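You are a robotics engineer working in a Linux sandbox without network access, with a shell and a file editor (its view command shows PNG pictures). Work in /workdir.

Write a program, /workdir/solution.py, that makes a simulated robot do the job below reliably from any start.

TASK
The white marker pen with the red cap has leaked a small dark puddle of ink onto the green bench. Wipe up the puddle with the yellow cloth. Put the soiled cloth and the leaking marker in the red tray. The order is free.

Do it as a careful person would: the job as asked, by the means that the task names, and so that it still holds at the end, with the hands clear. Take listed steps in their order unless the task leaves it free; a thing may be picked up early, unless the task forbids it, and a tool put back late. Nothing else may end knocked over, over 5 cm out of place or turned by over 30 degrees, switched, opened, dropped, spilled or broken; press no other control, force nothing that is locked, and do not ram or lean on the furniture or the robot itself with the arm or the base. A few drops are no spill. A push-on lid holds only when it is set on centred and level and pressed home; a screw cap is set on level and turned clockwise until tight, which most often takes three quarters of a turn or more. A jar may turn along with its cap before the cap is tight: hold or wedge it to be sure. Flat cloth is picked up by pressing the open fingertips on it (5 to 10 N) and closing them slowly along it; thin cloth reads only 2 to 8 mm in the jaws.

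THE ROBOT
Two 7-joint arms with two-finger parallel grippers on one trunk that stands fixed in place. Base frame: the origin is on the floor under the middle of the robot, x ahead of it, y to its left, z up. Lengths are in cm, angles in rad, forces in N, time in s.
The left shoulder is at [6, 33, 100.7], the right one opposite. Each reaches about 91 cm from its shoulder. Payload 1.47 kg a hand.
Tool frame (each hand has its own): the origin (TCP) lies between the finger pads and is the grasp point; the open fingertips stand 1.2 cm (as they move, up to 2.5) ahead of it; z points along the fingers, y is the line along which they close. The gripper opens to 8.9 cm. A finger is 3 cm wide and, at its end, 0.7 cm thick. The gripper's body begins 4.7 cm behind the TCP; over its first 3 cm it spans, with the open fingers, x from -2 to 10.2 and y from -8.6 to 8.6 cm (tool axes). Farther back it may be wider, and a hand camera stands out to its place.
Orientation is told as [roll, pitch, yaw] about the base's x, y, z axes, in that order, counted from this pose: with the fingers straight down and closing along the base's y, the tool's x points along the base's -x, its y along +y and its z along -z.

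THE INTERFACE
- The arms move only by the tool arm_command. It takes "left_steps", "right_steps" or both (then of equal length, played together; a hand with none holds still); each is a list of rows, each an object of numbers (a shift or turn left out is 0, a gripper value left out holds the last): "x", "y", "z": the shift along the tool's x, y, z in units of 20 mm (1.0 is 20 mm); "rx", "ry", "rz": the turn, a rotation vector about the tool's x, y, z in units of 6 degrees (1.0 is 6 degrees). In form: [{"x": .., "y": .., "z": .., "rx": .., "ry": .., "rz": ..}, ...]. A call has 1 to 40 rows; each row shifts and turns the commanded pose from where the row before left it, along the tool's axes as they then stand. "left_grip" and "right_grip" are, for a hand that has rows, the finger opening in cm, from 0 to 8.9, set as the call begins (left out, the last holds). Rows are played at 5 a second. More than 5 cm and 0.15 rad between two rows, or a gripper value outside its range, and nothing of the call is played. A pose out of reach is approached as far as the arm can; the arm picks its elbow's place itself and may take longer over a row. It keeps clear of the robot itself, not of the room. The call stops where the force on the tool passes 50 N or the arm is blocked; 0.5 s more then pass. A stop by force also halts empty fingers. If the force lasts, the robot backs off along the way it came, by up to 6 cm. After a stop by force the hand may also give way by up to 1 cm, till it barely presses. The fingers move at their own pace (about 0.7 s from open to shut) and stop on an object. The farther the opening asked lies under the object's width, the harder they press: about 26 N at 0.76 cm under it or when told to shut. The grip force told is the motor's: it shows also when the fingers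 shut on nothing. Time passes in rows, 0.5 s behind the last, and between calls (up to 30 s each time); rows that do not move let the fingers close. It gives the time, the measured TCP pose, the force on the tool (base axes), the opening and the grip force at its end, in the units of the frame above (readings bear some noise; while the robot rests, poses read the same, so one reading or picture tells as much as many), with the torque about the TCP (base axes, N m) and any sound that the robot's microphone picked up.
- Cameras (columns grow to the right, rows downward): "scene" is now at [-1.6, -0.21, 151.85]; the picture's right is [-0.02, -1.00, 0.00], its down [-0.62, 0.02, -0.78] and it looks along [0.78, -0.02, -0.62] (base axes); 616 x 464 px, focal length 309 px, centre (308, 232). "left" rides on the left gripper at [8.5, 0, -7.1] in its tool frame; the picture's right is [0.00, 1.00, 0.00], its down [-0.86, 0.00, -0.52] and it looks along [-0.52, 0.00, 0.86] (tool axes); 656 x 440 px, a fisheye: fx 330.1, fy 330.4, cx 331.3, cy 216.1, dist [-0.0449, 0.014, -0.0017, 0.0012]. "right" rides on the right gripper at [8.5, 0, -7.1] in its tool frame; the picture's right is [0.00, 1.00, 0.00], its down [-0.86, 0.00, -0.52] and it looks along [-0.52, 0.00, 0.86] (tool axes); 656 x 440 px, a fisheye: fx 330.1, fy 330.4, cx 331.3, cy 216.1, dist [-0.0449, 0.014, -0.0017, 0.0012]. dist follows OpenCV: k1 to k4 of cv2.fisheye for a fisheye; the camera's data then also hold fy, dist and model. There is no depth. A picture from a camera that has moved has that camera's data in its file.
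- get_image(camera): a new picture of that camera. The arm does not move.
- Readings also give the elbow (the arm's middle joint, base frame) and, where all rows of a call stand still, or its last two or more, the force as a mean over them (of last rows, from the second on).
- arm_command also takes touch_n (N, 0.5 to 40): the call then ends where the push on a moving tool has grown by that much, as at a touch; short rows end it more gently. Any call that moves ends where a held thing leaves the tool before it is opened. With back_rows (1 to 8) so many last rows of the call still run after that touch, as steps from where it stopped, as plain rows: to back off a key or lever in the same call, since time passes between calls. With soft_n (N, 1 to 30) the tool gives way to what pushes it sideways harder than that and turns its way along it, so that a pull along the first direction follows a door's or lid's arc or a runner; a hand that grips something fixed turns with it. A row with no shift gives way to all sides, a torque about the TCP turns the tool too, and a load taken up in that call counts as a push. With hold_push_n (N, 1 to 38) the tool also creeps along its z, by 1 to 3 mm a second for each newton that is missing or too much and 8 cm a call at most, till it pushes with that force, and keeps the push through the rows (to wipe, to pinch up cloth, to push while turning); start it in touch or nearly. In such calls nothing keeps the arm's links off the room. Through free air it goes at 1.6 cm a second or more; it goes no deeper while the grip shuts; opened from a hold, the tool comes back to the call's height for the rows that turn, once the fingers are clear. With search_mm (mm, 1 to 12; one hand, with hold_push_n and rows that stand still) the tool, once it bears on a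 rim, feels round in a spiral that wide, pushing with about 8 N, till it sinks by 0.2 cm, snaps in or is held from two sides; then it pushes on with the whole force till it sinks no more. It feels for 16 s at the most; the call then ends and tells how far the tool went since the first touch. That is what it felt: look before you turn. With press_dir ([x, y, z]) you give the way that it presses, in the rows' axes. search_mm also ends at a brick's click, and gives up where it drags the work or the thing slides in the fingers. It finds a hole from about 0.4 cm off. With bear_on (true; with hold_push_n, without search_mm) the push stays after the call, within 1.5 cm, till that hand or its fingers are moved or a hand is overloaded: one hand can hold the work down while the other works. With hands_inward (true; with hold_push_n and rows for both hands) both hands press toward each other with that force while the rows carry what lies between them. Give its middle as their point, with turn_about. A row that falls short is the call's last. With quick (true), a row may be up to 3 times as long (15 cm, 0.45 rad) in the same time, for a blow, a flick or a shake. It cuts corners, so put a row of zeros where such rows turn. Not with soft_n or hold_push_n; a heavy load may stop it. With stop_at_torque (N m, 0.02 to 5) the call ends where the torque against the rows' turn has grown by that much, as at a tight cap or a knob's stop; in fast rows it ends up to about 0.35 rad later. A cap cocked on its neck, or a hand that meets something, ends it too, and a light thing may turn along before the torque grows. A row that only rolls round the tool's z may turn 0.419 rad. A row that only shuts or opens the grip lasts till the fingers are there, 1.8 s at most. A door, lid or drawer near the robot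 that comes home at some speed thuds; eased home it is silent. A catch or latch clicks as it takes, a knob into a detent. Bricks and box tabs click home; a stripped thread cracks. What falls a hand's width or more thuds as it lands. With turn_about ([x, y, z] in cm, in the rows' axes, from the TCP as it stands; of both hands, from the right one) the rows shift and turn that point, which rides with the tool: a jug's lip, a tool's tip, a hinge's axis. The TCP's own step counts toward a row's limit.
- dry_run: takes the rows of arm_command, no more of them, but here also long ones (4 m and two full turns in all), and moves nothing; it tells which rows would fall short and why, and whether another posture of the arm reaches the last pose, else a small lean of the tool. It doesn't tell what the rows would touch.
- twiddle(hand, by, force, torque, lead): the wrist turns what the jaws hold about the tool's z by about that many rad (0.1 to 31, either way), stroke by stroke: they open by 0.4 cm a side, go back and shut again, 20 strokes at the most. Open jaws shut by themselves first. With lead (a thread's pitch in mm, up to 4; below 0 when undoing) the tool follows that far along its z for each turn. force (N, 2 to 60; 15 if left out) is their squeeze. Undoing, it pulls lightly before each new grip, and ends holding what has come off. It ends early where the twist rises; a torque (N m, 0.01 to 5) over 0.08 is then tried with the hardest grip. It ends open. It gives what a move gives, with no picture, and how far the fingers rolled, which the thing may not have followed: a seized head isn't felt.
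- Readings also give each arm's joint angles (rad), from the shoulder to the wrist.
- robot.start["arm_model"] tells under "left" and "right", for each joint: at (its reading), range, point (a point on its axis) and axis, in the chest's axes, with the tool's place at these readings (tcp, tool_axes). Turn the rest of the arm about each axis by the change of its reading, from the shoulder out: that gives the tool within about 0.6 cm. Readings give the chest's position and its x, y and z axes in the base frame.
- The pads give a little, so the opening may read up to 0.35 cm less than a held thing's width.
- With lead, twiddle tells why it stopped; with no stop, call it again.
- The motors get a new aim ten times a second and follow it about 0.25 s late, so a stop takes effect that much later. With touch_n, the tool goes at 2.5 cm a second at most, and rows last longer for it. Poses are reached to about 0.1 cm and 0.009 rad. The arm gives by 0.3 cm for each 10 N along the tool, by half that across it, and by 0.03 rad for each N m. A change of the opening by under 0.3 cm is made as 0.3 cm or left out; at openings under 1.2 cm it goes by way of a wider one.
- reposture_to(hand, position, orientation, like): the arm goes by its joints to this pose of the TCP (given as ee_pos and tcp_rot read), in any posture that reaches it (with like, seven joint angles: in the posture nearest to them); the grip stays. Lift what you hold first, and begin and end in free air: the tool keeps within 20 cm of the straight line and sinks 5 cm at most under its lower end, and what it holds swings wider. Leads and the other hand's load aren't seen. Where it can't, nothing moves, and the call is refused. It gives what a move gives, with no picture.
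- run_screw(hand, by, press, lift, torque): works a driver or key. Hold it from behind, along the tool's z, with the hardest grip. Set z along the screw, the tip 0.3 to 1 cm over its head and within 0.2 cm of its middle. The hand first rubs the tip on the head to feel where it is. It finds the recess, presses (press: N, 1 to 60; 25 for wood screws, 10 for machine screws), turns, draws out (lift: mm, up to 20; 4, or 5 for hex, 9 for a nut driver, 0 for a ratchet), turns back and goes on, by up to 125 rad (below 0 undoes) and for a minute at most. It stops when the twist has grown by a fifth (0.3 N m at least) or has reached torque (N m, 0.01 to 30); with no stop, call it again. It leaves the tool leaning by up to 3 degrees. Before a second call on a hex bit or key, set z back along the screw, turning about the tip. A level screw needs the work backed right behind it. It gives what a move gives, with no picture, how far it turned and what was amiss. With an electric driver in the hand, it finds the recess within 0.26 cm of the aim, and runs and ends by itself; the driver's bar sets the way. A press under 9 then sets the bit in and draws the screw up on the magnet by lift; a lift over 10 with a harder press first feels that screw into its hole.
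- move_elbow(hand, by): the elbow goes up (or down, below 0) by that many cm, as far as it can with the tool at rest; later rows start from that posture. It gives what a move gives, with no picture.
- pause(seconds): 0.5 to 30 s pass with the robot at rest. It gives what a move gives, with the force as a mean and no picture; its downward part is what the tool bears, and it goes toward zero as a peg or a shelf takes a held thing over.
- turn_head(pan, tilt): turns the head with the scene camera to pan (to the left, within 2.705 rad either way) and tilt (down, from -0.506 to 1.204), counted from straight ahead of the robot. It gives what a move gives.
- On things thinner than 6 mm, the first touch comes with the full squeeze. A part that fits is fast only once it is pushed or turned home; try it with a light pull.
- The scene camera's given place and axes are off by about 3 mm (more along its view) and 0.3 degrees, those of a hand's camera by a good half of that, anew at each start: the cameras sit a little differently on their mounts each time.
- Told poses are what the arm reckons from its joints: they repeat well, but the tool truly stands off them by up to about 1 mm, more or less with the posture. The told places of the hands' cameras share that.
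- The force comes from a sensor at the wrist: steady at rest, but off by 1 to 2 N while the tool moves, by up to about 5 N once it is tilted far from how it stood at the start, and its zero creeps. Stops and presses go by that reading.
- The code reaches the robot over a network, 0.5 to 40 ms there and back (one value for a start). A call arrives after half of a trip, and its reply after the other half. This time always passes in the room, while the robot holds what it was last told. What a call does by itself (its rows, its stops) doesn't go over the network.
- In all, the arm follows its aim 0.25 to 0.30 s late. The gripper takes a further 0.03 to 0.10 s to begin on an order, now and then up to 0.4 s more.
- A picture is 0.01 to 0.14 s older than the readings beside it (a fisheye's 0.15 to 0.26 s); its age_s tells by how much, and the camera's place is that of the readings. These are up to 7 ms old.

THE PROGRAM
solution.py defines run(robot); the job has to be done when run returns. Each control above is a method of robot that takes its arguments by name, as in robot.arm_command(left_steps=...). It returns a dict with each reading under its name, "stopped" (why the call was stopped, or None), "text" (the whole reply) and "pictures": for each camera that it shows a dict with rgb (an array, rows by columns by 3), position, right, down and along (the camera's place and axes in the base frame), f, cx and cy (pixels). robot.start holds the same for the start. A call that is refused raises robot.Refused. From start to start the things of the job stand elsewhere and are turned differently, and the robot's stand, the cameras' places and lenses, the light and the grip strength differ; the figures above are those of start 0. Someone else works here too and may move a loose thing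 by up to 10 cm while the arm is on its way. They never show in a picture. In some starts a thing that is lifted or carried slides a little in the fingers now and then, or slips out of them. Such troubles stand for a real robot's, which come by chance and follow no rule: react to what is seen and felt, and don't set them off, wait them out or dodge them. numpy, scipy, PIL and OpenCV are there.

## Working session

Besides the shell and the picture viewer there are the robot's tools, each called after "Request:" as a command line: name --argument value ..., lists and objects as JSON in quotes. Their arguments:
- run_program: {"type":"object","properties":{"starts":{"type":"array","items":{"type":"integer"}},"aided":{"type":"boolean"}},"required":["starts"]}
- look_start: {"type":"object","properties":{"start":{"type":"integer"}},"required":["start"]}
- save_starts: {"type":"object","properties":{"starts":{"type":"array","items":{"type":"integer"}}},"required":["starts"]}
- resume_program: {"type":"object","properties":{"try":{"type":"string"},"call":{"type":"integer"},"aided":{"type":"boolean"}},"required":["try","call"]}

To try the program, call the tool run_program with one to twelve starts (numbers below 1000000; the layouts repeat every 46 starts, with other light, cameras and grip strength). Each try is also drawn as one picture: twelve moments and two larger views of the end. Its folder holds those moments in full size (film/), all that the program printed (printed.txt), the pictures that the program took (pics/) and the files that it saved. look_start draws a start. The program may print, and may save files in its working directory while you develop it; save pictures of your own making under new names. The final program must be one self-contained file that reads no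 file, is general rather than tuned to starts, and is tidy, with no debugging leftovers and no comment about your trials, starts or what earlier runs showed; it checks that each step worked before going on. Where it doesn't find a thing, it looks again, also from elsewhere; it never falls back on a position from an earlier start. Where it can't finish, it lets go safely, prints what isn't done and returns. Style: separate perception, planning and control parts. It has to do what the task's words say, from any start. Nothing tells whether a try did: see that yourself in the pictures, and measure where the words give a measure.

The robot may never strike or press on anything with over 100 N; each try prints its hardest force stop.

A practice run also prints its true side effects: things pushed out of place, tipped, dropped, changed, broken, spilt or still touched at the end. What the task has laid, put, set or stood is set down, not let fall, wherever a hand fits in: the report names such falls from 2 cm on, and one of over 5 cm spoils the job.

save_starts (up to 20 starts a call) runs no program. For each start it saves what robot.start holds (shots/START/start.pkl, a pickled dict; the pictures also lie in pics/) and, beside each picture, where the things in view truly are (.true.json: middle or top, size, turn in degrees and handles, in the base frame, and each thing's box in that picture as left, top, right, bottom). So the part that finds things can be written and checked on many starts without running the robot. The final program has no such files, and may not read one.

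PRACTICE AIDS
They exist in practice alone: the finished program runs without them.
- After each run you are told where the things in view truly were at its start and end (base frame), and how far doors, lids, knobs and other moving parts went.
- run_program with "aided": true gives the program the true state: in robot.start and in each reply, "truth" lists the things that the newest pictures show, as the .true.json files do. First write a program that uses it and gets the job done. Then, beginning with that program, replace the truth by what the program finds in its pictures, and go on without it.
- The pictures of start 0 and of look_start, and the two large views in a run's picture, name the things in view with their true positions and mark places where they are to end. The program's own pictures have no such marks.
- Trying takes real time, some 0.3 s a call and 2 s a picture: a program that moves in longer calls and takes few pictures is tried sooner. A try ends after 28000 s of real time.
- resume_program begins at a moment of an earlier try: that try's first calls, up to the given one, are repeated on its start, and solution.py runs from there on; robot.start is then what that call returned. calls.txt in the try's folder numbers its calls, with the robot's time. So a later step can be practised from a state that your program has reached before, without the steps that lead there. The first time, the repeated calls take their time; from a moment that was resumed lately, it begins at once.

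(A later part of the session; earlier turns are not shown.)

```bash
cd /workdir; cat src/c_planning.py
```

```text
# ------------------------------------------------------------------ planning

FINGERS_DOWN = np.diag([-1.0, 1.0, -1.0])
HAND_CAMERA = np.array([8.5, 0.0, -7.1])
ROLLING_OPENING, MARKER_OPENING, CLOTH_OPENING, FULL_OPENING = 1.5, 3.0, 6.0, 8.9
LOOK, STANDOFF, RUN_UP = 24.0, 13.0, 13.0
TRAY_PLAY = 4.4


@dataclass
class Pose:
    """The TCP's place, the hand's unwrapped yaw, and the way and angle that the fingers lean."""
    position: np.ndarray
    yaw: float
    lean: np.ndarray

    def __post_init__(self):
        tilt = Rotation.from_rotvec([self.lean[1], -self.lean[0], 0.0])
        self.axes = (tilt * Rotation.from_rotvec(self.yaw * UP)).as_matrix() @ FINGERS_DOWN

    @classmethod
    def from_axes(cls, position, axes, near_yaw=0.0):
        lean = heading(bearing(axes[:, 2])) * np.arccos(np.clip(-axes[2, 2], -1, 1))
        upright = Rotation.from_rotvec([-lean[1], lean[0], 0.0]).as_matrix() @ axes
        turn = (bearing(-upright[:, 0]) - near_yaw + np.pi) % (2 * np.pi) - np.pi
        return cls(np.array(position, float), near_yaw + turn, lean)

    @classmethod
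    def aimed(cls, point, ahead, yaw, lean):
        """The pose that has the point so far ahead of the TCP."""
        return cls(np.array(point, float), yaw, lean).backed(ahead)

    @property
    def tip(self):
        return self.position + FINGERTIP * self.axes[:, 2]

    def shifted(self, by):
        return replace(self, position=self.position + by)

    def backed(self, by):
        return self.shifted(-by * self.axes[:, 2])

    def backed_to(self, z):
        """Backed out along the fingers until the TCP is no lower than z."""
        return self.backed(max(0.0, z - self.position[2]) / -self.axes[2, 2])

    def towards(self, other, part):
        return Pose(self.position + part * (other.position - self.position),
                    self.yaw + part * (other.yaw - self.yaw), self.lean + part * (other.lean - self.lean))

    def carry(self, points):
        """Points of the tool frame in the base frame."""
        return points @ self.axes.T + self.position


class Reach:
    """What one arm can get to, judged by its wrist's place and its last joint's range."""

    def __init__(self, side, start):
        model = start['arm_model'][side]
        shoulder, _, _, elbow, wrist = np.array(model['point'])[:5]
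        along, _, ahead = (model['tcp'] - wrist) @ np.array(model['tool_axes']).T
        self.outward = 1.0 if side == 'left' else -1.0
        self.shoulder = shoulder + start['chest position']
        self.span = distance(shoulder, elbow) + distance(elbow, wrist) - 1.8
        self.hand_length = abs(ahead)
        self.wrist_offset = np.sqrt(distance(model['tcp'], wrist) ** 2 - ahead ** 2)

    def bearing_of(self, point):
        return bearing(point[:2] - self.shoulder[:2])

    def flange(self, pose):
        return pose.position - self.hand_length * pose.axes[:, 2] - self.shoulder

    def stretch(self, pose):
        """The least distance from the shoulder to the wrist."""
        flange = self.flange(pose)
        lengthwise = flange @ pose.axes[:, 2]
        return np.hypot(lengthwise, np.sqrt(max(flange @ flange - lengthwise ** 2, 0.0)) - self.wrist_offset)

    def admit(self, pose):
        """The pose with its yaw wound into the last joint's range, or None if out of reach."""
        towards = bearing(self.flange(pose))
        turn = self.outward * (pose.yaw - towards) % (2 * np.pi)
        if not (15 < self.stretch(pose) < self.span and 0.25 < turn < 5.4):
            return None
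        return replace(pose, yaw=towards + self.outward * turn)

    def drawn_in(self, pose):
        """The pose moved level towards the shoulder as far as it takes to be in reach."""
        inward = at_height(-heading(self.bearing_of(pose.position)), 0.0)
        poses = (pose.shifted(by * inward) for by in np.arange(0.0, 15.0, 0.5))
        return next((near for near in poses if self.stretch(near) < self.span), pose)

    def aim(self, point, ahead, yaw, least_lean=0.0):
        """The most upright pose in reach that has the point so far ahead of the TCP."""
        outward = heading(self.bearing_of(point))
        poses = (self.admit(Pose.aimed(point, ahead, yaw, outward * lean))
                 for lean in np.arange(least_lean, 0.9, 0.04))
        return next((pose for pose in poses if pose), None)

    def easy_yaw(self, point):
        """A yaw at which the camera looks away from the shoulder."""
        return self.bearing_of(point) + 0.5 * self.outward

    def high_pose(self, ahead, aside):
        place = self.shoulder + (ahead, aside * self.outward, 8.0)
        return Pose(place, self.easy_yaw(place), np.zeros(2))

    def parking(self):
        return self.high_pose(20.0, 28.0)

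    def ready(self):
        return self.high_pose(44.0, -8.0)

    def plain_posture(self, pose):
        """Rough joint angles for the pose with the shoulder facing it and the elbow up."""
        towards = self.bearing_of(pose.position)
        return [-self.outward * towards, 0.1, 0.0, 1.6, 0.0, 1.5, self.outward * (pose.yaw - towards) - np.pi]


def hand_outline(opening):
    """Points on the hand's surface, in the tool frame."""
    finger = [(0.7, FINGERTIP), (1.4, 1.6), (1.5, 0.0), (1.5, -1.5)]
    linkage = [(2.1, -2.3), (3.1, -3.1), (4.1, -3.8), (5.1, -4.4), (4.4, -6.0)]
    points = [(x, side * (opening / 2 + y), z) for side in (-1, 1)
              for part, xs in ((finger, (-1.6, 0, 1.6)), (linkage, (-1.2, 1.2))) for x in xs for y, z in part]
    points += product((-2.4, 2.4), (-5.3, -2.5, 0, 2.5, 5.3), (-4.7,))
    points += product((-3.2, 0, 3.2), (-5.3, 0, 5.3), (-8.0, -11.5, -15.0, -20.0))
    points += product((-5.6,), (-1.6, 1.6), (-8.5, -12.0))
    points += product((7.0, 10.3), (-1.7, 1.7), (-5.8, -9.5))
    return np.array(points)


class Room:
    """The bench, the tray's walls and the bins with their heaps, as things to keep clear of."""

    def __init__(self, bench, tray, bins):
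        self.bench, self.tray = bench, tray
        self.bin_distance = WORK_AREA.signed_distance(bins)

    def gaps(self, points, in_tray=False):
        """How far each point is from the containers, for a hand inside or outside the tray."""
        xy, height = points[..., :2], points[..., 2] - self.bench
        to_bin, to_rim = WORK_AREA.sample(self.bin_distance, xy), self.tray.signed_distance(xy)
        to_wall = -to_rim - TRAY_WALL if in_tray else to_rim
        undercut = 0.8 * BIN_LIP * np.clip(1.1 - 1.2 * height / BIN_HEIGHT, 0.0, 1.0)
        solids = ((to_wall, TRAY_HEIGHT), (to_bin + undercut, BIN_HEIGHT), (to_bin + undercut + 1.2, BIN_HEAP))
        return np.min([np.maximum(beside, height - top) for beside, top in solids], axis=0)

    def in_tray(self, point):
        return self.tray.signed_distance(point[:2]) < -TRAY_WALL

    def floor_under(self, point):
        return self.bench + TRAY_FLOOR * self.in_tray(point)

    def clearance(self, poses, outline):
        """The least gap to the containers, and of the hand's body to the bench."""
        points = np.array([pose.carry(outline) for pose in poses])
        body = points[:, outline[:, 2] < -3.0, 2]
        return min(self.gaps(points, self.in_tray(poses[0].tip)).min(), body.min() - self.bench)

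    def approach_clearance(self, pose, outline):
        return self.clearance([pose.backed(by) for by in (0, 1.5, 3, 5, 8, 12, 16, 20)], outline)


@dataclass
class Approach:
    """Where the hand comes down at the marker; with a stroke it is to roll the marker, not to take it."""
    pose: Pose
    opening: float
    stroke: np.ndarray = None


def cheapest(options, penalty):
    """Of (cost, choice) pairs, the choice with the least cost plus penalty."""
    best, least = None, np.inf
    for cost, choice in sorted(options, key=lambda option: option[0]):
        if cost >= least:
            break
        total = cost + penalty(choice)
        if total < least:
            best, least = choice, total
    return best


def crowding(clearance):
    return np.inf if clearance < -0.4 else max(0.0, 1.5 - clearance) + 8 * max(0.0, 0.5 - clearance)


def plan_look(reach, room, point, yaw_now):
    """A pose above the point from which no container hides it."""
    yaws = [yaw_now] + [reach.easy_yaw(point) + reach.outward * turn for turn in np.arange(0.0, 4.6, 0.5)]
    poses = filter(None, (reach.aim(point, LOOK, yaw) for yaw in yaws))

    def penalty(pose):
        gaps = room.gaps(np.linspace(point + 2 * UP, pose.carry(HAND_CAMERA), 30), room.in_tray(point))
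        return max(0.0, min(gaps[0], 2.5) - gaps.min())
    return cheapest([(0.1 * rank, pose) for rank, pose in enumerate(poses)], penalty)


def plan_marker_grasp(reach, room, marker, yaw_now, blocked):
    """Fingers across the marker, leaning a little from what stands next to it, and unlike the blocked tries."""
    outline = hand_outline(MARKER_OPENING)
    floor = room.floor_under(marker.centre)
    axis = at_height(heading(marker.angle), 0.0)
    options = []
    for flip, roll, pitch in product((0, np.pi), np.radians(np.arange(-21, 22, 3)), np.radians(np.arange(-30, 31, 10))):
        turn = Rotation.from_rotvec(roll * axis) * Rotation.from_euler('yz', [pitch, marker.angle + flip])
        axes = turn.as_matrix() @ FINGERS_DOWN
        for offset in np.arange(-4.0, 4.1, 1.0):
            pose = Pose.from_axes(at_height(marker.along(offset), floor + MARKER_RADIUS), axes)
            pose = reach.admit(pose.backed((pose.carry(outline)[:, 2].min() - floor) / axes[2, 2]))
            if pose:
                cost = 3.5 * abs(roll) + 3 * abs(pitch) + 0.2 * abs(offset) + 0.08 * abs(pose.yaw - yaw_now)
                cost += 2 * sum(distance(pose.backed(8).position, old.backed(8).position) < 1.2 for old in blocked)
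                options.append((cost, pose))
    margin = 0.4 + 0.3 * len(blocked)

    def penalty(pose):
        clearance = room.approach_clearance(pose, outline)
        return np.inf if clearance < min(margin, 1.3) else crowding(clearance)

    pose = cheapest(options, penalty)
    return pose and Approach(pose, MARKER_OPENING)


def plan_rolling(reach, room, marker, yaw_now):
    """Fingertips on top of the marker, and the stroke that rolls it away from the nearest wall."""
    outline = hand_outline(ROLLING_OPENING)
    z = room.floor_under(marker.centre) + MARKER_RADIUS
    across = [heading(marker.angle + side * np.pi / 2) for side in (1, -1)]
    away = max(across, key=lambda way: room.gaps(marker.axis(z) + at_height(3 * way, 0.0)).mean())
    options = []
    for flip, lean, pitch in product((0, np.pi), np.radians(np.arange(0, 37, 4)), np.radians(np.arange(-24, 25, 8))):
        above = Pose.aimed(at_height(marker.centre, z), FINGERTIP + MARKER_RADIUS, bearing(away) + flip,
                           pitch * heading(marker.angle) - lean * away)
        for overreach in (-0.5, -0.2, 0.1, 0.4, 0.7):
            pose = reach.admit(above.shifted(overreach * np.cos(flip) * above.axes[:, 0]))
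            if pose:
                cost = 2 * lean + 4 * abs(pitch) - 3 * overreach + 0.08 * abs(pose.yaw - yaw_now)
                options.append((cost, Approach(pose, ROLLING_OPENING, (1 + np.cos(lean)) * (overreach + 0.8) * away)))
    return cheapest(options, lambda approach: crowding(room.approach_clearance(approach.pose, outline)))


def plan_dragging(reach, room, pose, held, bare):
    """For a hold that is askew or at an end: the pose that takes the marker to where a plain grasp has room."""
    back, front = pose.carry(held[[0, -1]])
    marker, axis = Patch(np.linspace(back, front, 60)[:, :2], WORK_AREA.cell), unit(front - back)
    if np.linalg.norm(pose.lean) < 0.19 and distance(pose.tip[:2], marker.centre) < 2.6:
        return None
    roll = np.arctan2(pose.axes[:, 2] @ np.cross(UP, axis), -pose.axes[2, 2])
    axes = Rotation.from_rotvec(-roll * axis).as_matrix() @ pose.axes
    righted = Pose.from_axes(back - axes @ held[0], axes, pose.yaw)
    plain = Pose.aimed(at_height(marker.centre, room.bench), FINGERTIP, righted.yaw, np.zeros(2))
    bare_distance = WORK_AREA.signed_distance(~bare & ~WORK_AREA.grown(marker.mask(WORK_AREA), 2.0))
    hand = hand_outline(MARKER_OPENING)
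    laden = np.vstack([hand, held])
    enough = min(0.5, room.clearance([pose], laden) - 0.2)

    def penalty(shift):
        way = [pose.towards(righted.shifted(shift), part) for part in (0.25, 0.5, 0.75, 1.0)]
        free = min(WORK_AREA.sample(bare_distance, step.carry(held)[:, :2]).min() for step in way[1:])
        if free < 1.5 or room.clearance(way, laden) < enough or not reach.admit(plain.shifted(shift)):
            return np.inf
        return crowding(room.approach_clearance(plain.shifted(shift), hand) - 0.8)

    shift = cheapest([(0.4 * by, at_height(by * heading(way), 0.0))
                      for by, way in product(np.arange(1.0, 7.1, 0.5), np.arange(12) * np.pi / 6)], penalty)
    return None if shift is None else reach.admit(righted.shifted(shift))


def plan_drawing_out(reach, room, pose, held):
    """The pose nearby from which the held marker can go up without catching under a rim."""
    lengthened = held + 0.08 * (held - held.mean(0))
    outline = np.vstack([hand_outline(2 * MARKER_RADIUS), lengthened + (0, 1.3, 0), lengthened - (0, 1.3, 0)])
    options = []
    for by, way, turn in product(np.arange(0.0, 4.1, 0.5), np.arange(12) * np.pi / 6, (0.0, -0.3, 0.3, -0.6, 0.6)):
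        axes = Rotation.from_rotvec(turn * UP).as_matrix() @ pose.axes
        out = reach.admit(Pose.from_axes(pose.position + at_height(by * heading(way), 0.3), axes))
        if out:
            options.append((1.5 * by + 6 * abs(turn), out))
    return cheapest(options, lambda out: crowding(room.approach_clearance(out, outline))) or pose


def plan_marker_placing(reach, room, held, yaw_now):
    """The marker level on the tray's floor, to one side so that the cloth has room.

    held gives points on the marker's axis in the tool frame, from end to end.
    """
    tray, outline = room.tray, hand_outline(MARKER_OPENING)
    axis = unit(held[-1] - held[0])
    below = unit(np.array([0.0, 0.0, 1.0]) - axis[2] * axis)
    in_hand = np.array([axis, np.cross(below, axis), below])
    options = []
    for quarter, aside, roll in product(range(4), np.arange(-4.5, 4.6, 1.5), np.radians(np.arange(-36, 37, 4))):
        angle = tray.angle + quarter * np.pi / 2
        level = at_height(heading(angle), 0.0)
        on_floor = np.array([level, np.cross(-UP, level), -UP]).T
        axes = Rotation.from_rotvec(roll * level).as_matrix() @ on_floor @ in_hand
        middle = at_height(tray.centre + aside * heading(angle + np.pi / 2),
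                           room.bench + TRAY_FLOOR + MARKER_RADIUS + 0.25)
        pose = reach.admit(Pose.from_axes(middle - axes @ held.mean(0), axes))
        if pose:
            pose = pose.shifted(UP * max(0.0, room.bench + TRAY_FLOOR + 0.1 - pose.carry(outline)[:, 2].min()))
            cost = 3 * abs(roll) + 0.3 * (4.5 - abs(aside)) + 0.2 * abs(pose.yaw - yaw_now) + 0.4 * (quarter % 2)
            options.append((cost, pose))

    def penalty(pose):
        if not reach.admit(pose.shifted(7 * UP)):
            return np.inf
        return crowding(room.clearance([pose, pose.shifted(3 * UP)], np.vstack([outline, held])) - 0.6)
    return cheapest(options, penalty)


def plan_low_route(reach, room, start, end, held):
    """Raised poses through which hand and marker pass clear, as low as they can be."""
    outline = np.vstack([hand_outline(2 * MARKER_RADIUS), held])
    for height in (9.0, 11.0, 13.0, 16.0, BIN_HEAP + 3):
        first, last = (reach.drawn_in(pose.backed_to(pose.position[2] + room.bench + height - lowest))
                       for pose, lowest in ((start, start.carry(held)[:, 2].min()), (end, end.carry(held)[:, 2].min())))
        unturned = reach.drawn_in(replace(first, position=last.position))
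        enough = min(1.2, room.clearance([first], outline) - 0.1)
        for route in ([first, last], [first, unturned, last]):
            way = [a.towards(b, part) for a, b in zip(route, route[1:]) for part in np.linspace(0, 1, 25)]
            if room.clearance(way, outline) > enough:
                return route
    return [first, last]


def plan_pinch(reach, room, cloth, loose_distance, yaw_now):
    """Both fingertips flat on the cloth near its middle, and on nothing that lies under it."""
    grid = Grid(cloth.centre, 18.0, cloth.cell)
    depth = -grid.signed_distance(cloth.mask(grid))
    spots = grid.xy[::4, ::4][depth[::4, ::4] > 0.7]
    outline = hand_outline(CLOTH_OPENING)
    options = []
    for spot, inside, free in zip(spots, grid.sample(depth, spots), WORK_AREA.sample(loose_distance, spots)):
        cost = 0.25 * distance(spot, cloth.centre) + 2 * max(0.0, 2.5 - inside) + max(0.0, 6.0 - free)
        options += [(cost + 0.1 * abs(np.sin(turn)), (spot, reach.bearing_of(spot) + turn))
                    for turn in np.radians(np.arange(0, 360, 30))]

    def pose_for(spot, yaw):
        outward = heading(yaw) * np.sign(heading(yaw) @ (spot - reach.shoulder[:2]))
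        for lean in np.arange(0.0, 0.68, 0.06):
            tip = at_height(spot, room.floor_under(spot) + 1.5 * np.sin(lean))
            pose = reach.admit(Pose.aimed(tip, FINGERTIP, yaw, outward * lean))
            if pose:
                return pose
        return None

    def penalty(choice):
        pose = pose_for(*choice)
        if not pose:
            return np.inf
        clearance = room.approach_clearance(pose, outline)
        return 3 * np.linalg.norm(pose.lean) + 0.05 * abs(pose.yaw - yaw_now) + crowding(clearance - 0.5)

    choice = cheapest(options, penalty)
    return pose_for(*choice) if choice else None


def plan_run_up(reach, room, target, bare_distance, loose_distance, yaw_now):
    """The pose beside the ink from which the cloth, broadside on, has the freest way to slide over it."""
    options = []
    for angle, side in product(np.radians(np.arange(0, 360, 6)), (-1, 1)):
        lane = target + np.multiply.outer(np.linspace(-RUN_UP - 3, 3, 14), heading(angle))
        tight = np.maximum(0, 7 - WORK_AREA.sample(bare_distance, lane)) ** 2
        risky = np.maximum(0, 10 - WORK_AREA.sample(loose_distance, lane)) ** 2
        options.append((tight.mean() + 2 * risky.mean(), (angle, angle + side * np.pi / 2)))

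    def pose_for(angle, yaw):
        far_side = target + 3 * heading(reach.bearing_of(target))
        over = reach.aim(at_height(far_side, room.bench), FINGERTIP, yaw)
        beside = at_height(target - RUN_UP * heading(angle), room.bench)
        return over and reach.aim(beside, FINGERTIP, yaw, np.linalg.norm(over.lean))

    def penalty(choice):
        pose = pose_for(*choice)
        if not pose:
            return np.inf
        run = at_height(target - pose.tip[:2], 0.0)
        clearance = room.clearance([pose.shifted(part * run) for part in (0, 0.5, 1)], hand_outline(0.3))
        return 3 * np.linalg.norm(pose.lean) + 0.2 * abs(pose.yaw - yaw_now) + crowding(clearance - 0.5)

    choice = cheapest(options, penalty)
    return pose_for(*choice) if choice else None


def plan_strokes(start, target, tray):
    """From the run-up across the ink, then to and fro and in circles over it, clear of the tray."""
    ahead = unit(target - start)
    axes = np.array([ahead, (-ahead[1], ahead[0])])
    strokes = [(2.5, 0.0), (-3.0, 1.2), (2.5, 1.2), (-3.0, -1.2), (2.5, -1.2)]
    circles = [1.8 * heading(angle) for angle in np.arange(0, 6 * np.pi, np.pi / 6)]
    return tray.kept_off(target + np.array(strokes + circles + [(-4.0, 0.0)]) @ axes, 2.6)


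def plan_cloth_placing(reach, room, spot, yaw_now):
    """Fingertips just over the tray's floor, with the cloth's folds along the tray."""
    tip = at_height(spot, room.bench + TRAY_FLOOR + 2.0)
    poses = [(turn, reach.aim(tip, FINGERTIP, room.tray.angle + turn)) for turn in np.arange(8) * np.pi / 4]
    options = [(abs(np.sin(turn)) + 0.2 * abs(pose.yaw - yaw_now), pose) for turn, pose in poses if pose]
    return cheapest(options, lambda pose: crowding(room.clearance([pose], hand_outline(CLOTH_OPENING)) - 0.6))


def plan_tray_push(reach, room, points, gap, homes, loose_distance, yaw_now):
    """First and last pose of a push on a wall that takes the tray so far from the points, and leaves it near a home."""
    tray, outline = room.tray, hand_outline(FULL_OPENING)
    taken = (loose_distance < 0) | (room.bin_distance < 0)
    taken = WORK_AREA.xy[taken & (tray.signed_distance(WORK_AREA.xy) > 0)]
    options = []
    for quarter, flip in product(range(4), (0, np.pi)):
        angle = tray.angle + quarter * np.pi / 2
        shifts = np.multiply.outer(np.arange(1.0, 12.1, 0.5), heading(angle))
        shift = next((by for by in shifts if tray.signed_distance(points - by).min() > gap), None)
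        if shift is None:
            continue
        wall = tray.centre - heading(angle) * (TRAY_WIDTH if quarter % 2 else TRAY_LENGTH) / 2
        last = reach.aim(at_height(wall + shift - 1.4 * heading(angle), room.bench + 3.0), FINGERTIP, angle + flip)
        out_of_place = min(distance(tray.centre + shift, home) for home in homes)
        if last and out_of_place < TRAY_PLAY:
            swept = np.count_nonzero(tray.signed_distance(taken - shift) < -TRAY_WALL) * WORK_AREA.cell ** 2
            cost = out_of_place + 0.3 * np.linalg.norm(shift) + 0.3 * swept + 0.2 * abs(last.yaw - yaw_now)
            options.append((cost, (last.shifted(at_height(-shift - 1.8 * heading(angle), 0.0)), last)))
    return cheapest(options, lambda poses: crowding(room.approach_clearance(poses[0], outline)))


def plan_free_spot(reaches, room, bare_distance, near, room_needed):
    """A bare place near the given one that all these arms get to with little lean."""
    spots, free = WORK_AREA.xy[::6, ::6].reshape(-1, 2), bare_distance[::6, ::6].ravel()
    options = [(0.1 * distance(spot, near) + max(0.0, room_needed - width), spot)
               for spot, width in zip(spots, free) if width > room_needed / 2]

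    def penalty(spot):
        poses = [reach.aim(at_height(spot, room.bench), FINGERTIP, reach.easy_yaw(spot)) for reach in reaches]
        if not all(poses):
            return np.inf
        clearance = room.clearance(poses, hand_outline(MARKER_OPENING))
        return 8 * max(np.linalg.norm(pose.lean) for pose in poses) + crowding(clearance - 1.0)
    return cheapest(options, penalty)
```

```bash
cd /workdir; cat src/d_control.py
```

```text
# ------------------------------------------------------------------- control

class Setback(Exception):
    """A step did not work; it may be tried again after a new look."""


class Rig:
    """The robot with its newest readings."""

    def __init__(self, robot):
        self.robot = robot
        self.readings = robot.start

    def call(self, control, **arguments):
        """Runs one of the robot's controls; tells why it was stopped, if it was."""
        try:
            self.readings = getattr(self.robot, control)(**arguments)
        except self.robot.Refused as refusal:
            raise Setback(f'a move was refused: {refusal}') from refusal
        return self.readings['stopped']

    def command(self, **arguments):
        return self.call('arm_command', **arguments)

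    def view(self, camera):
        return View(self.robot.get_image(camera=camera)['pictures'][camera])

    def head_view(self, point):
        """Turns the head towards a point and takes a picture."""
        sight = point - self.robot.start['pictures']['scene']['position']
        tilt = np.arctan2(-sight[2], np.hypot(*sight[:2]))
        self.robot.turn_head(pan=bearing(sight), tilt=float(np.clip(tilt, -0.5, 1.2)))
        return self.view('scene')


class Arm:
    """One arm, moved from pose to pose; speeds are in cm a row."""

    ROWS_A_CALL = 40
    TURN_A_ROW = 0.12

    def __init__(self, rig, side):
        self.rig, self.side = rig, side
        self.reach = Reach(side, rig.robot.start)
        self.yaw = 0.0
        self.unwound = False
        self.load = None
        self.least_gap = 0.0

    def reading(self, name):
        return self.rig.readings[f'{self.side}_{name}']

    @property
    def pose(self):
        axes = Rotation.from_euler('xyz', self.reading('tcp_rot')).as_matrix() @ FINGERS_DOWN
        return Pose.from_axes(self.reading('ee_pos'), axes, self.yaw)

    @property
    def gap(self):
        return self.reading('finger_gap')

    def view(self):
        return self.rig.view(self.side)

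    def rows_through(self, poses, speed):
        steps = [self.pose]
        for target in poses:
            start = steps[-1]
            turn = abs(target.yaw - start.yaw) + distance(target.lean, start.lean)
            count = int(np.ceil(max(distance(start.position, target.position) / speed, turn / self.TURN_A_ROW, 1e-6)))
            steps += [start.towards(target, (i + 1) / count) for i in range(count)]
        rows = []
        for before, after in zip(steps, steps[1:]):
            shift = before.axes.T @ (after.position - before.position) / 2.0
            turn = Rotation.from_matrix(before.axes.T @ after.axes).as_rotvec() / np.radians(6)
            rows.append(dict(zip(('x', 'y', 'z', 'rx', 'ry', 'rz'), map(float, (*shift, *turn)))))
        return rows, [step.yaw for step in steps]

    def play(self, rows, yaws=None, opening=None, push=None, touch=None):
        """Plays the rows; tells whether they all ran."""
        options = {}
        if opening is not None:
            options[f'{self.side}_grip'] = float(opening)
        if push:
            options.update(hold_push_n=push, press_dir=[float(part) for part in self.pose.axes.T @ -UP])
        if touch:
            options.update(touch_n=touch)
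        batch = self.ROWS_A_CALL if yaws is None or np.ptp(yaws) < 2.8 else 22
        for first in range(0, len(rows), batch):
            stopped = self.rig.command(**{f'{self.side}_steps': rows[first:first + batch]}, **options)
            self.yaw = self.pose.yaw
            if stopped and self.load:
                self.rig.command(**{f'{self.side}_steps': [{}] * 3})
            self.check_load()
            if stopped:
                return False
        return True

    def check_load(self):
        if self.load and self.gap < self.least_gap:
            lost, self.load = self.load, None
            raise Setback(f'the {lost} slipped out of the {self.side} hand')

    def miss(self, target):
        pose = self.pose
        return distance(pose.position, target.position) + 12 * distance(pose.axes, target.axes)

    def move(self, target, speed=3.5, opening=None, slack=0.35):
        """Goes to the pose through free air and makes sure that it got there."""
        if not target:
            raise Setback(f'a place is out of the {self.side} arm\'s reach')
        for _ in range(2):
            if self.miss(target) < slack and (opening is None or abs(opening - self.gap) < 0.3):
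                return
            if not self.play(*self.rows_through([target], speed), opening=opening):
                raise Setback(f'the {self.side} hand was stopped on its way')
        if self.miss(target) > max(slack, 2.5):
            self.unwound = False
            raise Setback(f'the {self.side} hand did not get to its place')

    def unwind(self):
        """Goes by the joints to the ready pose, in a posture that leaves all of them room to turn."""
        ready = self.reach.ready()
        self.move(self.reach.drawn_in(self.pose.backed_to(ready.position[2])), slack=4.0)
        self.rig.call('reposture_to', hand=self.side, position=ready.position.tolist(),
                      orientation=[0.0, 0.0, ready.yaw], like=self.reach.plain_posture(ready))
        self.yaw, self.unwound = ready.yaw, True

    def feel(self, target, force=4.0, speed=0.5):
        """Goes towards the pose until a touch repeats at one place; tells how far short it ended."""
        short = np.inf
        for _ in range(4):
            arrived = self.play(*self.rows_through([target], speed), touch=force)
            before, short = short, distance(self.pose.position, target.position)
            if arrived or before - short < 0.2:
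                break
        return short

    def slide(self, spots, push, speed=1.0):
        """Slides the fingertips through the spots while pressing down."""
        pose = self.pose
        poses = [pose.shifted(at_height(spot - pose.tip[:2], 0.0)) for spot in spots]
        self.play([{}] * 4, push=push)
        if not self.play(self.rows_through(poses, speed)[0], push=push):
            raise Setback('a stroke along the bench was stopped')

    def set_opening(self, opening, push=None):
        self.play([{}] * 2, opening=opening, push=push)

    def grasp(self, name, least_gap):
        """Takes note of what the shut fingers hold."""
        if self.gap < least_gap:
            raise Setback(f'the {self.side} hand missed the {name}')
        self.load, self.least_gap = name, least_gap

    def release(self, opening):
        self.load = None
        self.set_opening(opening)
        self.play([{}] * 2)
```

```bash
cd /workdir; cat src/e_job.py
```

```text
# ----------------------------------------------------------------------- job

class Job:
    """The order of the steps, what is known of the bench, and the checks."""

    CRUISE = 21.0
    TRIES = 8
    WIPES = 4
    PUSHES = 6
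    NUDGES = 6
    DRAGS = 3
    WIPING_ROOM = 4.0
    INK_LEFT = 0.03

    def __init__(self, robot):
        self.rig = Rig(robot)
        self.arms = [Arm(self.rig, side) for side in ('right', 'left')]
        self.worker, self.helper = self.arms
        self.bench = self.tray = self.puddle = self.ink = None
        self.marker_place = self.cloth_place = self.tray_home = None
        self.bins = np.zeros(WORK_AREA.shape, bool)
        self.views = []
        self.blocked = []
        self.cloth_hang = 0.0
        self.cloth_aim, self.tray_pushed = np.zeros(2), np.zeros(2)
        self.wipes = self.pushes = self.drags = 0
        self.to_do = {'wiping up the puddle', 'putting the marker in the tray', 'putting the cloth in the tray'}

    @property
    def room(self):
        return Room(self.bench, self.tray, self.bins)

    # Getting about and looking

    def travel(self, arm, target, opening=None):
        """Out to cruising height, across, and in to the target."""
        if not target:
            raise Setback(f'a place is out of the {arm.side} arm\'s reach')
        leaving, arriving = (arm.reach.drawn_in(pose.backed_to(self.bench + self.CRUISE))
                             for pose in (arm.pose, target))
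        arm.move(leaving, slack=1.5)
        arm.move(arriving, opening=opening, slack=1.5)
        arm.move(target)

    def park(self, arm):
        parking = arm.reach.parking()
        if distance(arm.pose.position, parking.position) > 3:
            self.travel(arm, parking)
            arm.unwound = False

    def look_at(self, spot, arm=None):
        """A hand camera's view from above a spot on the bench."""
        arm = arm or self.worker
        if not arm.unwound:
            arm.unwind()
        self.travel(arm, plan_look(arm.reach, self.room, at_height(spot, self.bench), arm.yaw), opening=FULL_OPENING)
        return self.remember(arm.view())

    def remember(self, view):
        """Keeps the first and the newest few views of the bench."""
        self.views.append(view)
        del self.views[4:-4]
        return view

    def looks_around(self, first):
        """Views of one place after another: the given one, then all along the bench."""
        if first is not None:
            yield self.look_at(first)
        for aside in (-8, 14, 34):
            yield self.look_at(self.tray.centre + (-16, aside))
        yield self.look_at(self.tray.centre)
        self.park(self.worker)
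        yield self.remember(self.rig.head_view(at_height(self.tray.centre, self.bench)))
        yield self.look_at(self.tray.centre + (-14, 42), self.helper)
        self.park(self.helper)

    def search(self, name, finder, last_place):
        """A thing and the view that shows it."""
        for view in self.looks_around(last_place):
            thing = finder(view)
            if thing:
                self.park(self.helper)
                return thing, view
        raise Setback(f'the {name} is nowhere to be seen')

    def see_tray(self, *views):
        """Takes the tray's place from these views if they show it; tells how far it was off."""
        tray = find_tray(views, self.bench, self.tray)
        if not tray:
            return None
        shift = distance(tray.centre, self.tray.centre)
        self.tray = tray
        return shift

    def see_bins(self, view):
        """Takes the bins' outline from this view as far as it shows them."""
        seen = find_bins(view, self.bench, self.tray.centre)
        self.bins = convex_fill(seen | self.bins & ~WORK_AREA.grown(seen, 1.0))

    def look_into_tray(self):
        for _ in range(3):
            view = self.look_at(self.tray.centre)
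            shift = self.see_tray(view)
            if shift is None:
                self.see_tray(self.rig.head_view(at_height(self.tray.centre, self.bench)))
            elif shift < 4:
                return view
        raise Setback('the tray is not to be seen')

    def see_marker(self, view):
        return find_marker(view, self.bench + MARKER_RADIUS, self.tray)

    def see_cloth(self, view):
        return find_cloth(view, self.bench + 0.3)

    def bench_maps(self, with_puddle=True):
        """Distances on WORK_AREA to anything but bare bench, and to small loose things."""
        loose = find_loose_things(self.views, self.bench)
        taken = ~find_bare_bench(self.views, self.bench) | loose
        if not with_puddle:
            dry = ~WORK_AREA.grown(self.puddle.mask(WORK_AREA), 2.0)
            loose, taken = loose & dry, taken & dry
        taken |= self.tray.signed_distance(WORK_AREA.xy) < 0
        return WORK_AREA.signed_distance(taken), WORK_AREA.signed_distance(loose)

    def free_spot(self, arms, near, room_needed):
        return plan_free_spot([arm.reach for arm in arms], self.room, self.bench_maps()[0], near, room_needed)

    # Survey

    def first_views(self):
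        """The start's pictures, then ever more from other directions of head and hands."""
        views = [View(picture) for picture in self.rig.robot.start['pictures'].values()]
        yield views
        for ahead, aside in product((62.0, 40.0), (0.0, 20.0, -20.0)):
            for arm in self.arms:
                place = at_height((ahead - 16, aside + 24 * arm.reach.outward), arm.reach.shoulder[2] + 12)
                arm.move(arm.reach.aim(place, 0.0, arm.reach.easy_yaw(place)))
            scene = self.rig.head_view(np.array([ahead, aside, self.worker.reach.shoulder[2] - 25]))
            views += [scene] + [arm.view() for arm in self.arms]
            yield views

    def survey(self):
        for views in self.first_views():
            bench = find_bench_height(views)
            tray = bench and find_tray(views, bench)
            if tray:
                break
        else:
            raise Setback('the bench with the tray and the cloth is not to be seen')
        self.bench, self.tray, self.views = bench, tray, views
        self.worker, self.helper = sorted(self.arms, key=lambda arm: distance(arm.reach.shoulder[:2], tray.centre))
        self.park(self.helper)
        self.feel_bench()
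        views = sorted(self.views, key=lambda view: view.position[2])
        marker = next(filter(None, map(self.see_marker, views)), None)
        cloth = max(filter(None, map(self.see_cloth, views)), key=lambda patch: patch.area, default=None)
        self.marker_place = marker and marker.centre
        self.cloth_place = cloth and cloth.centre
        self.tray = find_tray(views, self.bench) or tray
        self.tray_home = self.tray.centre

    def feel_bench(self):
        """Sharpens the bench's height with a light touch on a bare spot before the tray."""
        arm = self.worker
        place = self.tray.centre - 16 * heading(arm.reach.bearing_of(self.tray.centre))
        view = self.look_at(place)
        self.see_bins(view)
        bare_distance = WORK_AREA.signed_distance(~find_bare_bench([view], self.bench))
        spot = plan_free_spot([arm.reach], self.room, bare_distance, place, 5.5)
        if spot is None:
            return
        pose = arm.reach.aim(at_height(spot, self.bench), FINGERTIP, arm.reach.easy_yaw(spot))
        self.travel(arm, pose.shifted(10 * UP), opening=MARKER_OPENING)
        arm.feel(pose.shifted(3 * UP))
        arm.feel(pose.shifted(-3 * UP), speed=0.3)
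        felt = arm.pose.carry(hand_outline(MARKER_OPENING))[:, 2].min()
        if not -2.6 < felt - self.bench < 1.5:
            raise Setback('the bench is not felt at the height at which it was seen')
        self.bench = felt
        self.bins = find_bins(view, felt, self.tray.centre)

    def locate_puddle(self):
        """Finds the puddle in two views, and takes its outline from above."""
        rough = find_puddle(self.views, self.bench)
        for view in self.looks_around(rough and rough.centre):
            rough = find_puddle(self.views, self.bench)
            if rough:
                self.park(self.helper)
                if distance(self.worker.pose.tip[:2], rough.centre) > 8:
                    view = self.look_at(rough.centre)
                blots = [Patch(WORK_AREA.xy[blob], WORK_AREA.cell) for blob in find_blots(view, self.bench)]
                self.puddle = next((blot for blot in blots if distance(blot.centre, rough.centre) < 2), rough)
                self.ink = self.puddle
                return
        raise Setback('the puddle is nowhere to be seen')

    # The tray

    def push_tray_from(self, points, gap):
        """Pushes the tray by a wall until it stands so far from the points; tells whether there was a way to."""
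        arm, before = self.worker, self.tray.centre
        homes = (self.tray_home, before - self.tray_pushed)
        push = plan_tray_push(arm.reach, self.room, points, gap, homes, self.bench_maps()[1], arm.yaw)
        self.pushes += 1
        if not push or self.pushes > self.PUSHES:
            return False
        first, last = push
        self.travel(arm, first.backed(5), opening=FULL_OPENING)
        if arm.feel(first) > 0.5:
            raise Setback('the hand met something beside the tray')
        arm.feel(last, force=12)
        arm.move(arm.pose.towards(first, 0.4), speed=1.0)
        self.look_into_tray()
        self.tray_pushed += self.tray.centre - before
        return True

    # The marker

    def stow_marker(self):
        marker, view = self.search('marker', self.see_marker, self.marker_place)
        self.marker_place = marker.centre
        self.see_tray(view)
        if not self.marker_is_in_tray(marker):
            self.lay_marker_in_tray(self.pick_up_marker(view))
        marker = self.see_marker(self.look_into_tray())
        if not marker or not self.marker_is_in_tray(marker):
            raise Setback('the marker is not seen in the tray')
        self.marker_place = marker.centre
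        self.to_do.discard('putting the marker in the tray')

    def marker_is_in_tray(self, marker):
        barrel_ends = marker.along(np.array([-0.5, 0.5]) * BARREL_LENGTH)
        return self.tray.signed_distance(barrel_ends).max() < -1

    def approach_to(self, marker):
        """A grasp if there is room for one; else the tray has to give way, or the marker be rolled off the wall."""
        arm = self.worker
        grasp = plan_marker_grasp(arm.reach, self.room, marker, arm.yaw, self.blocked)
        if grasp:
            return grasp
        rolling = plan_rolling(arm.reach, self.room, marker, arm.yaw)
        points = marker.axis(self.bench)[:, :2]
        gap = self.tray.signed_distance(points).min()
        if -TRAY_WALL < gap < (9.0 if rolling else 16.0) and self.push_tray_from(points, gap + 1.9):
            raise Setback('the tray stood too near the marker')
        if not rolling:
            raise Setback('no clear way to the marker')
        return rolling

    def line_up_on_marker(self, view):
        """Plans the approach anew from nearer by until the marker is seen to lie as planned."""
        arm = self.worker
        approach = marker = None
        if distance(arm.pose.tip[:2], self.marker_place) > 8:
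            view = self.look_at(self.marker_place)
        self.see_bins(view)
        for _ in range(6):
            planned_for, marker = marker, self.see_marker(view)
            if not marker:
                raise Setback('the marker is no longer where it was')
            self.marker_place = marker.centre
            tray_shift = self.see_tray(view) or 0.0
            if approach and np.abs(marker.axis(0) - planned_for.axis(0)).max() < 0.9 and tray_shift < 1:
                sideways = heading(marker.angle + np.pi / 2)
                offset = (approach.pose.tip[:2] - marker.centre) @ heading(marker.angle)
                error = (marker.along(offset) - planned_for.along(offset)) @ sideways
                return replace(approach, pose=approach.pose.shifted(at_height(error * sideways, 0.0))), marker
            approach = self.approach_to(marker)
            standoff = approach.pose.backed(STANDOFF)
            self.travel(arm, standoff, opening=approach.opening)
            view = arm.view()
            if not self.see_marker(view):
                view = self.look_at(self.marker_place)
                self.travel(arm, standoff, opening=approach.opening)
        raise Setback('the marker does not lie still')

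    def come_down(self, pose):
        """Lowers the fingertips until they touch what the pose has them on."""
        arm = self.worker
        arm.move(pose.backed(8))
        if arm.feel(pose.backed(1.0)) > 0.5 or arm.feel(pose.backed(-1.0), speed=0.2) > 1.5:
            self.blocked.append(pose)
            raise Setback('the hand met something on its way to the marker')

    def pick_up_marker(self, view):
        """Lifts the marker, after rolling or dragging it clear if need be; gives its axis in the tool frame."""
        arm = self.worker
        for _ in range(self.NUDGES):
            approach, marker = self.line_up_on_marker(view)
            self.come_down(approach.pose)
            if approach.stroke is None:
                held = self.close_on_marker(marker)
                if not self.drag_marker_clear(held):
                    self.lift_marker(held)
                    return held
            else:
                arm.slide([arm.pose.tip[:2] + approach.stroke], push=4, speed=0.3)
            view = self.look_at(self.marker_place)
        raise Setback('the marker does not come away from the wall')

    def close_on_marker(self, marker):
        arm = self.worker
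        held = (marker.axis(self.room.floor_under(marker.centre) + MARKER_RADIUS) - arm.pose.position) @ arm.pose.axes
        arm.set_opening(0.0)
        arm.grasp('marker', 1.2)
        return self.measure_hold(held * (1, 0, 1), arm.view())

    def drag_marker_clear(self, held):
        """Leaves a poorly held marker where it can be taken better; tells whether it did."""
        arm = self.worker
        clear = plan_dragging(arm.reach, self.room, arm.pose, held, find_bare_bench(self.views, self.bench))
        if not clear or self.drags >= self.DRAGS:
            return False
        self.drags += 1
        for pose in (arm.pose.shifted(0.6 * UP), clear.shifted(0.6 * UP), clear):
            arm.feel(pose, speed=0.4)
        self.marker_place = arm.pose.carry(held).mean(0)[:2]
        arm.release(MARKER_OPENING)
        return True

    def lift_marker(self, held):
        arm = self.worker
        if abs(held.mean(0)[0]) > 5.5:
            arm.release(MARKER_OPENING)
            raise Setback('the fingers have only the tip of the marker')
        out = plan_drawing_out(arm.reach, self.room, arm.pose, held)
        arm.feel(out)
        if arm.feel(out.backed(7.5)) > 1.5:
            raise Setback('the marker catches on something')

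    def measure_hold(self, held, view):
        shift = find_marker_shift(view, self.worker.pose.carry(held[[0, -1]]))
        return held + shift * (held[-1] - held[0]) / MARKER_LENGTH

    def lay_marker_in_tray(self, held):
        arm = self.worker
        for _ in range(5):
            placing = plan_marker_placing(arm.reach, self.room, held, arm.yaw)
            if not placing:
                raise Setback('no clear way to lay the marker in the tray')
            for pose in plan_low_route(arm.reach, self.room, arm.pose, placing, held):
                arm.move(pose, speed=2.0, slack=0.8)
            self.marker_place = placing.carry(held).mean(0)[:2]
            view = arm.view()
            planned_for, held = held, self.measure_hold(held, view)
            tray_shift = self.see_tray(view, self.rig.view('scene')) or 0.0
            if tray_shift + distance(held[0], planned_for[0]) < 1.1 and arm.feel(placing) < 2.0:
                break
        else:
            raise Setback('the marker does not get down to the floor of the tray')
        arm.release(MARKER_OPENING)
        arm.move(arm.pose.backed(10), speed=2.0, slack=1.5)

    # The cloth

    @property
    def must_wipe(self):
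        return bool(self.ink) and self.wipes < self.WIPES

    @property
    def tray_is_in_the_way(self):
        return (self.must_wipe and self.pushes < self.PUSHES
                and self.tray.signed_distance(self.puddle.centre) < self.WIPING_ROOM)

    def use_and_stow_cloth(self):
        while self.tray_is_in_the_way:
            self.push_tray_from(self.puddle.centre, self.WIPING_ROOM + 0.6)
        cloth, view = self.search('cloth', self.see_cloth, self.cloth_place)
        self.cloth_place = cloth.centre
        if self.must_wipe or not self.cloth_is_in_tray(view):
            self.fetch_cloth(cloth)
            if self.must_wipe:
                self.wipe()
            self.lay_cloth_in_tray()
        view = self.look_into_tray()
        cloth = self.see_cloth(view)
        if not cloth:
            raise Setback('the cloth is not seen in the tray')
        self.cloth_place = cloth.centre
        if not self.cloth_is_in_tray(view):
            self.cloth_aim = np.clip(self.tray.centre - cloth.centre, -2.5, 2.5)
            raise Setback('the cloth hangs out of the tray')
        self.to_do.discard('putting the cloth in the tray')

    def cloth_is_in_tray(self, view):
        cloth = find_cloth(view, self.bench + TRAY_HEIGHT)
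        return bool(cloth) and np.mean(self.tray.signed_distance(cloth.points) < 0.0) > 0.98

    def fetch_cloth(self, cloth):
        """Leaves the cloth hanging from the worker's hand; the helper brings it nearer if need be."""
        if plan_pinch(self.worker.reach, self.room, cloth, self.bench_maps()[1], self.worker.yaw):
            self.pick_up_cloth(self.worker, cloth)
            return
        arm = self.helper
        spot = self.free_spot(self.arms, cloth.centre, 9.0)
        if spot is None:
            raise Setback('no place to pass the cloth from hand to hand')
        self.park(self.worker)
        arm.unwind()
        self.pick_up_cloth(arm, cloth)
        self.land_cloth(arm, arm.reach.aim(at_height(spot, self.bench), FINGERTIP, arm.yaw))
        arm.release(CLOTH_OPENING)
        self.park(arm)
        self.pick_up_cloth(self.worker, self.search('cloth', self.see_cloth, spot)[0])

    def pick_up_cloth(self, arm, cloth):
        loose_distance = self.bench_maps()[1]
        for _ in range(5):
            pinch = plan_pinch(arm.reach, self.room, cloth, loose_distance, arm.yaw)
            if not pinch:
                raise Setback('no clear pinch on the cloth')
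            self.travel(arm, pinch.backed(17), opening=CLOTH_OPENING)
            planned_for, cloth = cloth, self.see_cloth(arm.view())
            if not cloth:
                raise Setback('the cloth is no longer where it was')
            self.cloth_place = cloth.centre
            if distance(cloth.centre, planned_for.centre) < 1.5:
                break
        arm.move(pinch.backed(4.5))
        if arm.feel(pinch.shifted(-1.2 * UP)) > 4.5:
            raise Setback('the hand met something on its way to the cloth')
        arm.play([{}] * 4, push=7)
        for opening in np.arange(CLOTH_OPENING - 1, -0.5, -1.0):
            arm.set_opening(opening, push=7)
        arm.grasp('cloth', 0.08)
        lay_flat = cloth.area > 280
        self.cloth_hang = np.linalg.norm(cloth.points - pinch.tip[:2], axis=1).max() if lay_flat else 17.0
        self.dangle(arm, arm.pose)

    def dangle(self, arm, pose):
        """Takes the cloth to above the pose, where it hangs clear of the tray's rim."""
        tip = at_height(pose.tip, self.bench + TRAY_HEIGHT + self.cloth_hang + 1.0)
        arm.move(arm.reach.aim(tip, FINGERTIP, pose.yaw, np.linalg.norm(pose.lean)), speed=2.5, slack=1.5)

    def land_cloth(self, arm, pose):
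        """Carries the hanging cloth over the pose and lowers it until the fingers bear on it."""
        if not pose:
            raise Setback('no clear place to set the cloth down')
        self.dangle(arm, pose)
        self.cloth_place = pose.tip[:2]
        arm.move(pose.shifted((TRAY_HEIGHT + 2) * UP), speed=2.0, slack=1.0)
        if arm.feel(pose.shifted(-0.5 * UP)) > 3.5:
            raise Setback('the cloth met something above the bench')

    def line_up_on_puddle(self):
        """Takes the hanging cloth to above the run-up, and gives that pose."""
        arm = self.worker
        for _ in range(3):
            maps = self.bench_maps(with_puddle=False)
            run_up = plan_run_up(arm.reach, self.room, self.puddle.centre, *maps, arm.yaw)
            if not run_up:
                break
            self.dangle(arm, run_up)
            tray_shift = self.see_tray(arm.view(), self.rig.view('scene')) or 0.0
            if self.tray_is_in_the_way:
                raise Setback('the tray has come to stand too near the puddle')
            if tray_shift < 1.5:
                return run_up
        raise Setback('no clear way to slide the cloth over the puddle')

    def wipe(self):
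        """Slides the cloth over the ink from beside it, and looks, until none is left."""
        arm = self.worker
        run_up = self.line_up_on_puddle()
        while self.must_wipe:
            self.land_cloth(arm, run_up)
            arm.slide(plan_strokes(run_up.tip[:2], self.ink.centre, self.tray), push=6)
            self.wipes += 1
            self.dangle(arm, arm.pose)
            self.dangle(arm, run_up)
            self.check_ink(arm.view())

    def check_ink(self, view):
        ink = find_ink(view, self.bench, self.puddle)
        if ink is not None:
            self.ink = ink if ink.area > self.INK_LEFT else None
        if not self.ink:
            self.to_do.discard('wiping up the puddle')

    def lay_cloth_in_tray(self):
        arm = self.worker
        for _ in range(4):
            aside = np.zeros(2)
            if self.marker_place is not None and self.tray.signed_distance(self.marker_place) < 0:
                aside = 0.25 * (self.tray.centre - self.marker_place)
            placing = plan_cloth_placing(arm.reach, self.room, self.tray.centre + aside + self.cloth_aim, arm.yaw)
            if not placing:
                raise Setback('no clear way to lay the cloth in the tray')
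            self.dangle(arm, placing)
            self.cloth_place = self.tray.centre
            if (self.see_tray(arm.view(), self.rig.view('scene')) or 0.0) < 1.2:
                break
        arm.move(placing.shifted(5 * UP), speed=1.5, slack=1.0)
        arm.feel(placing)
        arm.release(5.0)
        arm.move(arm.pose.backed(12), speed=1.5, slack=1.5)

    # Recovery and the whole

    def free_hands(self):
        """Sets down whatever a hand still holds, and draws the hands up clear of the bench."""
        for arm in self.arms:
            if arm.load:
                self.set_down(arm)
            pose = arm.pose
            if self.bench and pose.position[2] < self.bench + self.CRUISE - 3:
                clear = arm.reach.drawn_in(pose.backed_to(self.bench + self.CRUISE))
                arm.play(*arm.rows_through([clear], 1.5), opening=max(arm.gap, MARKER_OPENING))
        if self.bench:
            self.park(self.helper)

    def set_down(self, arm):
        name, pose = arm.load, arm.pose
        spot = self.free_spot([arm], pose.tip[:2], 8.0)
        try:
            if spot is not None:
                over = arm.reach.drawn_in(pose.backed_to(self.bench + self.CRUISE))
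                arm.move(over, speed=2.0, slack=1.5)
                arm.move(arm.reach.aim(at_height(spot, over.tip[2]), FINGERTIP, arm.reach.easy_yaw(spot)), speed=2.0)
        except Setback as setback:
            print(f'while setting the {name} down: {setback}')
        arm.load = None
        pose = arm.pose
        arm.feel(pose.shifted(UP * (self.bench - pose.tip[2])))
        arm.release(MARKER_OPENING + 1)
        setattr(self, f'{name}_place', arm.pose.tip[:2])

    def persist(self, step):
        """Tries a step until it works; tells whether it did."""
        for _ in range(self.TRIES):
            try:
                step()
                return True
            except Setback as setback:
                print(f'{step.__name__}: {setback}')
                self.free_hands()
        return False

    def check_the_end(self):
        """Looks again at what may have changed, or stayed hidden, while the cloth was handled."""
        marker = self.see_marker(self.views[-1])
        if marker and not self.marker_is_in_tray(marker):
            self.marker_place = marker.centre
            self.to_do.add('putting the marker in the tray')
            self.persist(self.stow_marker)
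        if self.ink:
            self.check_ink(self.look_at(self.puddle.centre))

    def run(self):
        try:
            if self.persist(self.survey):
                for step in (self.stow_marker, self.locate_puddle, self.use_and_stow_cloth, self.check_the_end):
                    self.persist(step)
        except Setback as setback:
            print(f'stopped: {setback}')
        print('not done: ' + ', '.join(sorted(self.to_do)) if self.to_do else 'done')


def run(robot):
    Job(robot).run()
```

```bash
cd /workdir; ls; ls -d */*041* 2>/dev/null | head -20; cat dev/both.sh; cat dev/tstart.py; cat dev/pl.py
```

```text
__pycache__
dev
keep
pics
runs
shots
solution.py
src
start0
v
runs/041_start978
runs/041_start979
runs/041_start980
runs/041_start981
runs/041_start982
runs/041_start983
runs/041_start984
runs/041_start985
runs/041_start986
runs/041_start987
runs/041_start988
runs/041_start989
cd /workdir; python3 dev/inks.py $1; cp v/m.png v/i.png; python3 dev/ends.py $1; python3 -c "
import cv2,numpy as np
a,b=cv2.imread('v/m.png'),cv2.imread('v/i.png'); b=cv2.resize(b,None,fx=.6,fy=.6,interpolation=cv2.INTER_AREA); a=cv2.resize(a,None,fx=.75,fy=.75,interpolation=cv2.INTER_AREA); w=max(a.shape[1],b.shape[1])
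cv2.imwrite('v/m.png',np.vstack([np.pad(x,((0,0),(0,w-x.shape[1]),(0,0))) for x in (a,b)]))"
import sys; sys.path.insert(0,'dev')
from col import *
from multiprocessing import Pool
def job(s):
    st=pickle.load(open(f'shots/{s}/start.pkl','rb')); T=truth(s)
    views=[View(p) for p in st['pictures'].values()]
    z=find_bench_height(views); msg=[]
    if z is None or abs(z-76)>1.0: msg.append(f'bench {z}')
    t=find_tray(views,76.0)
    if not t or distance(t.centre,T['reject tray']['centre'][:2])>1.2: msg.append(f'tray {t}')
    nm=nc=0
    for n,v in zip(st['pictures'],views):
        m=find_marker(v,76.9,t); c=find_cloth(v,76.3)
        if m:
            if 'marker pen' in T and distance(m.centre,T['marker pen']['centre'][:2])>2.5: msg.append(f'marker {n} {m.centre.round(1)}')
            else: nm+=1
        if c:
            if distance(c.centre,T['cleaning cloth']['centre'][:2])>9 or c.area>420: msg.append(f'cloth {n} {c.centre.round(1)} {c.area}')
            else: nc+=1
    pud=find_puddle(views,76.0)
    if pud and distance(pud.centre-T['cleaning cloth']['centre'][:2],(-3,-27.9))>4: msg.append(f'puddle {pud.centre.round(1)}')
    return s,msg,nm,nc,pud is not None,z
with Pool(2) as P: R=P.map(job,starts)
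for s,msg,*_ in R:
    if msg: print(s,msg)
print('marker views',np.bincount([r[2] for r in R]),'cloth views',np.bincount([r[3] for r in R]),'puddle',sum(r[4] for r in R),len(R))
print('bench',np.unique([r[5] for r in R],return_counts=True))
import glob,json,numpy as np,cv2
def load(f):
    d=json.load(open(f.replace('.png','.json'))); d['rgb']=np.ascontiguousarray(cv2.imread(f)[:,:,::-1]); return d
exec(''.join(open(f).read() for f in sorted(glob.glob('/workdir/src/[a-e]_*.py'))))
```

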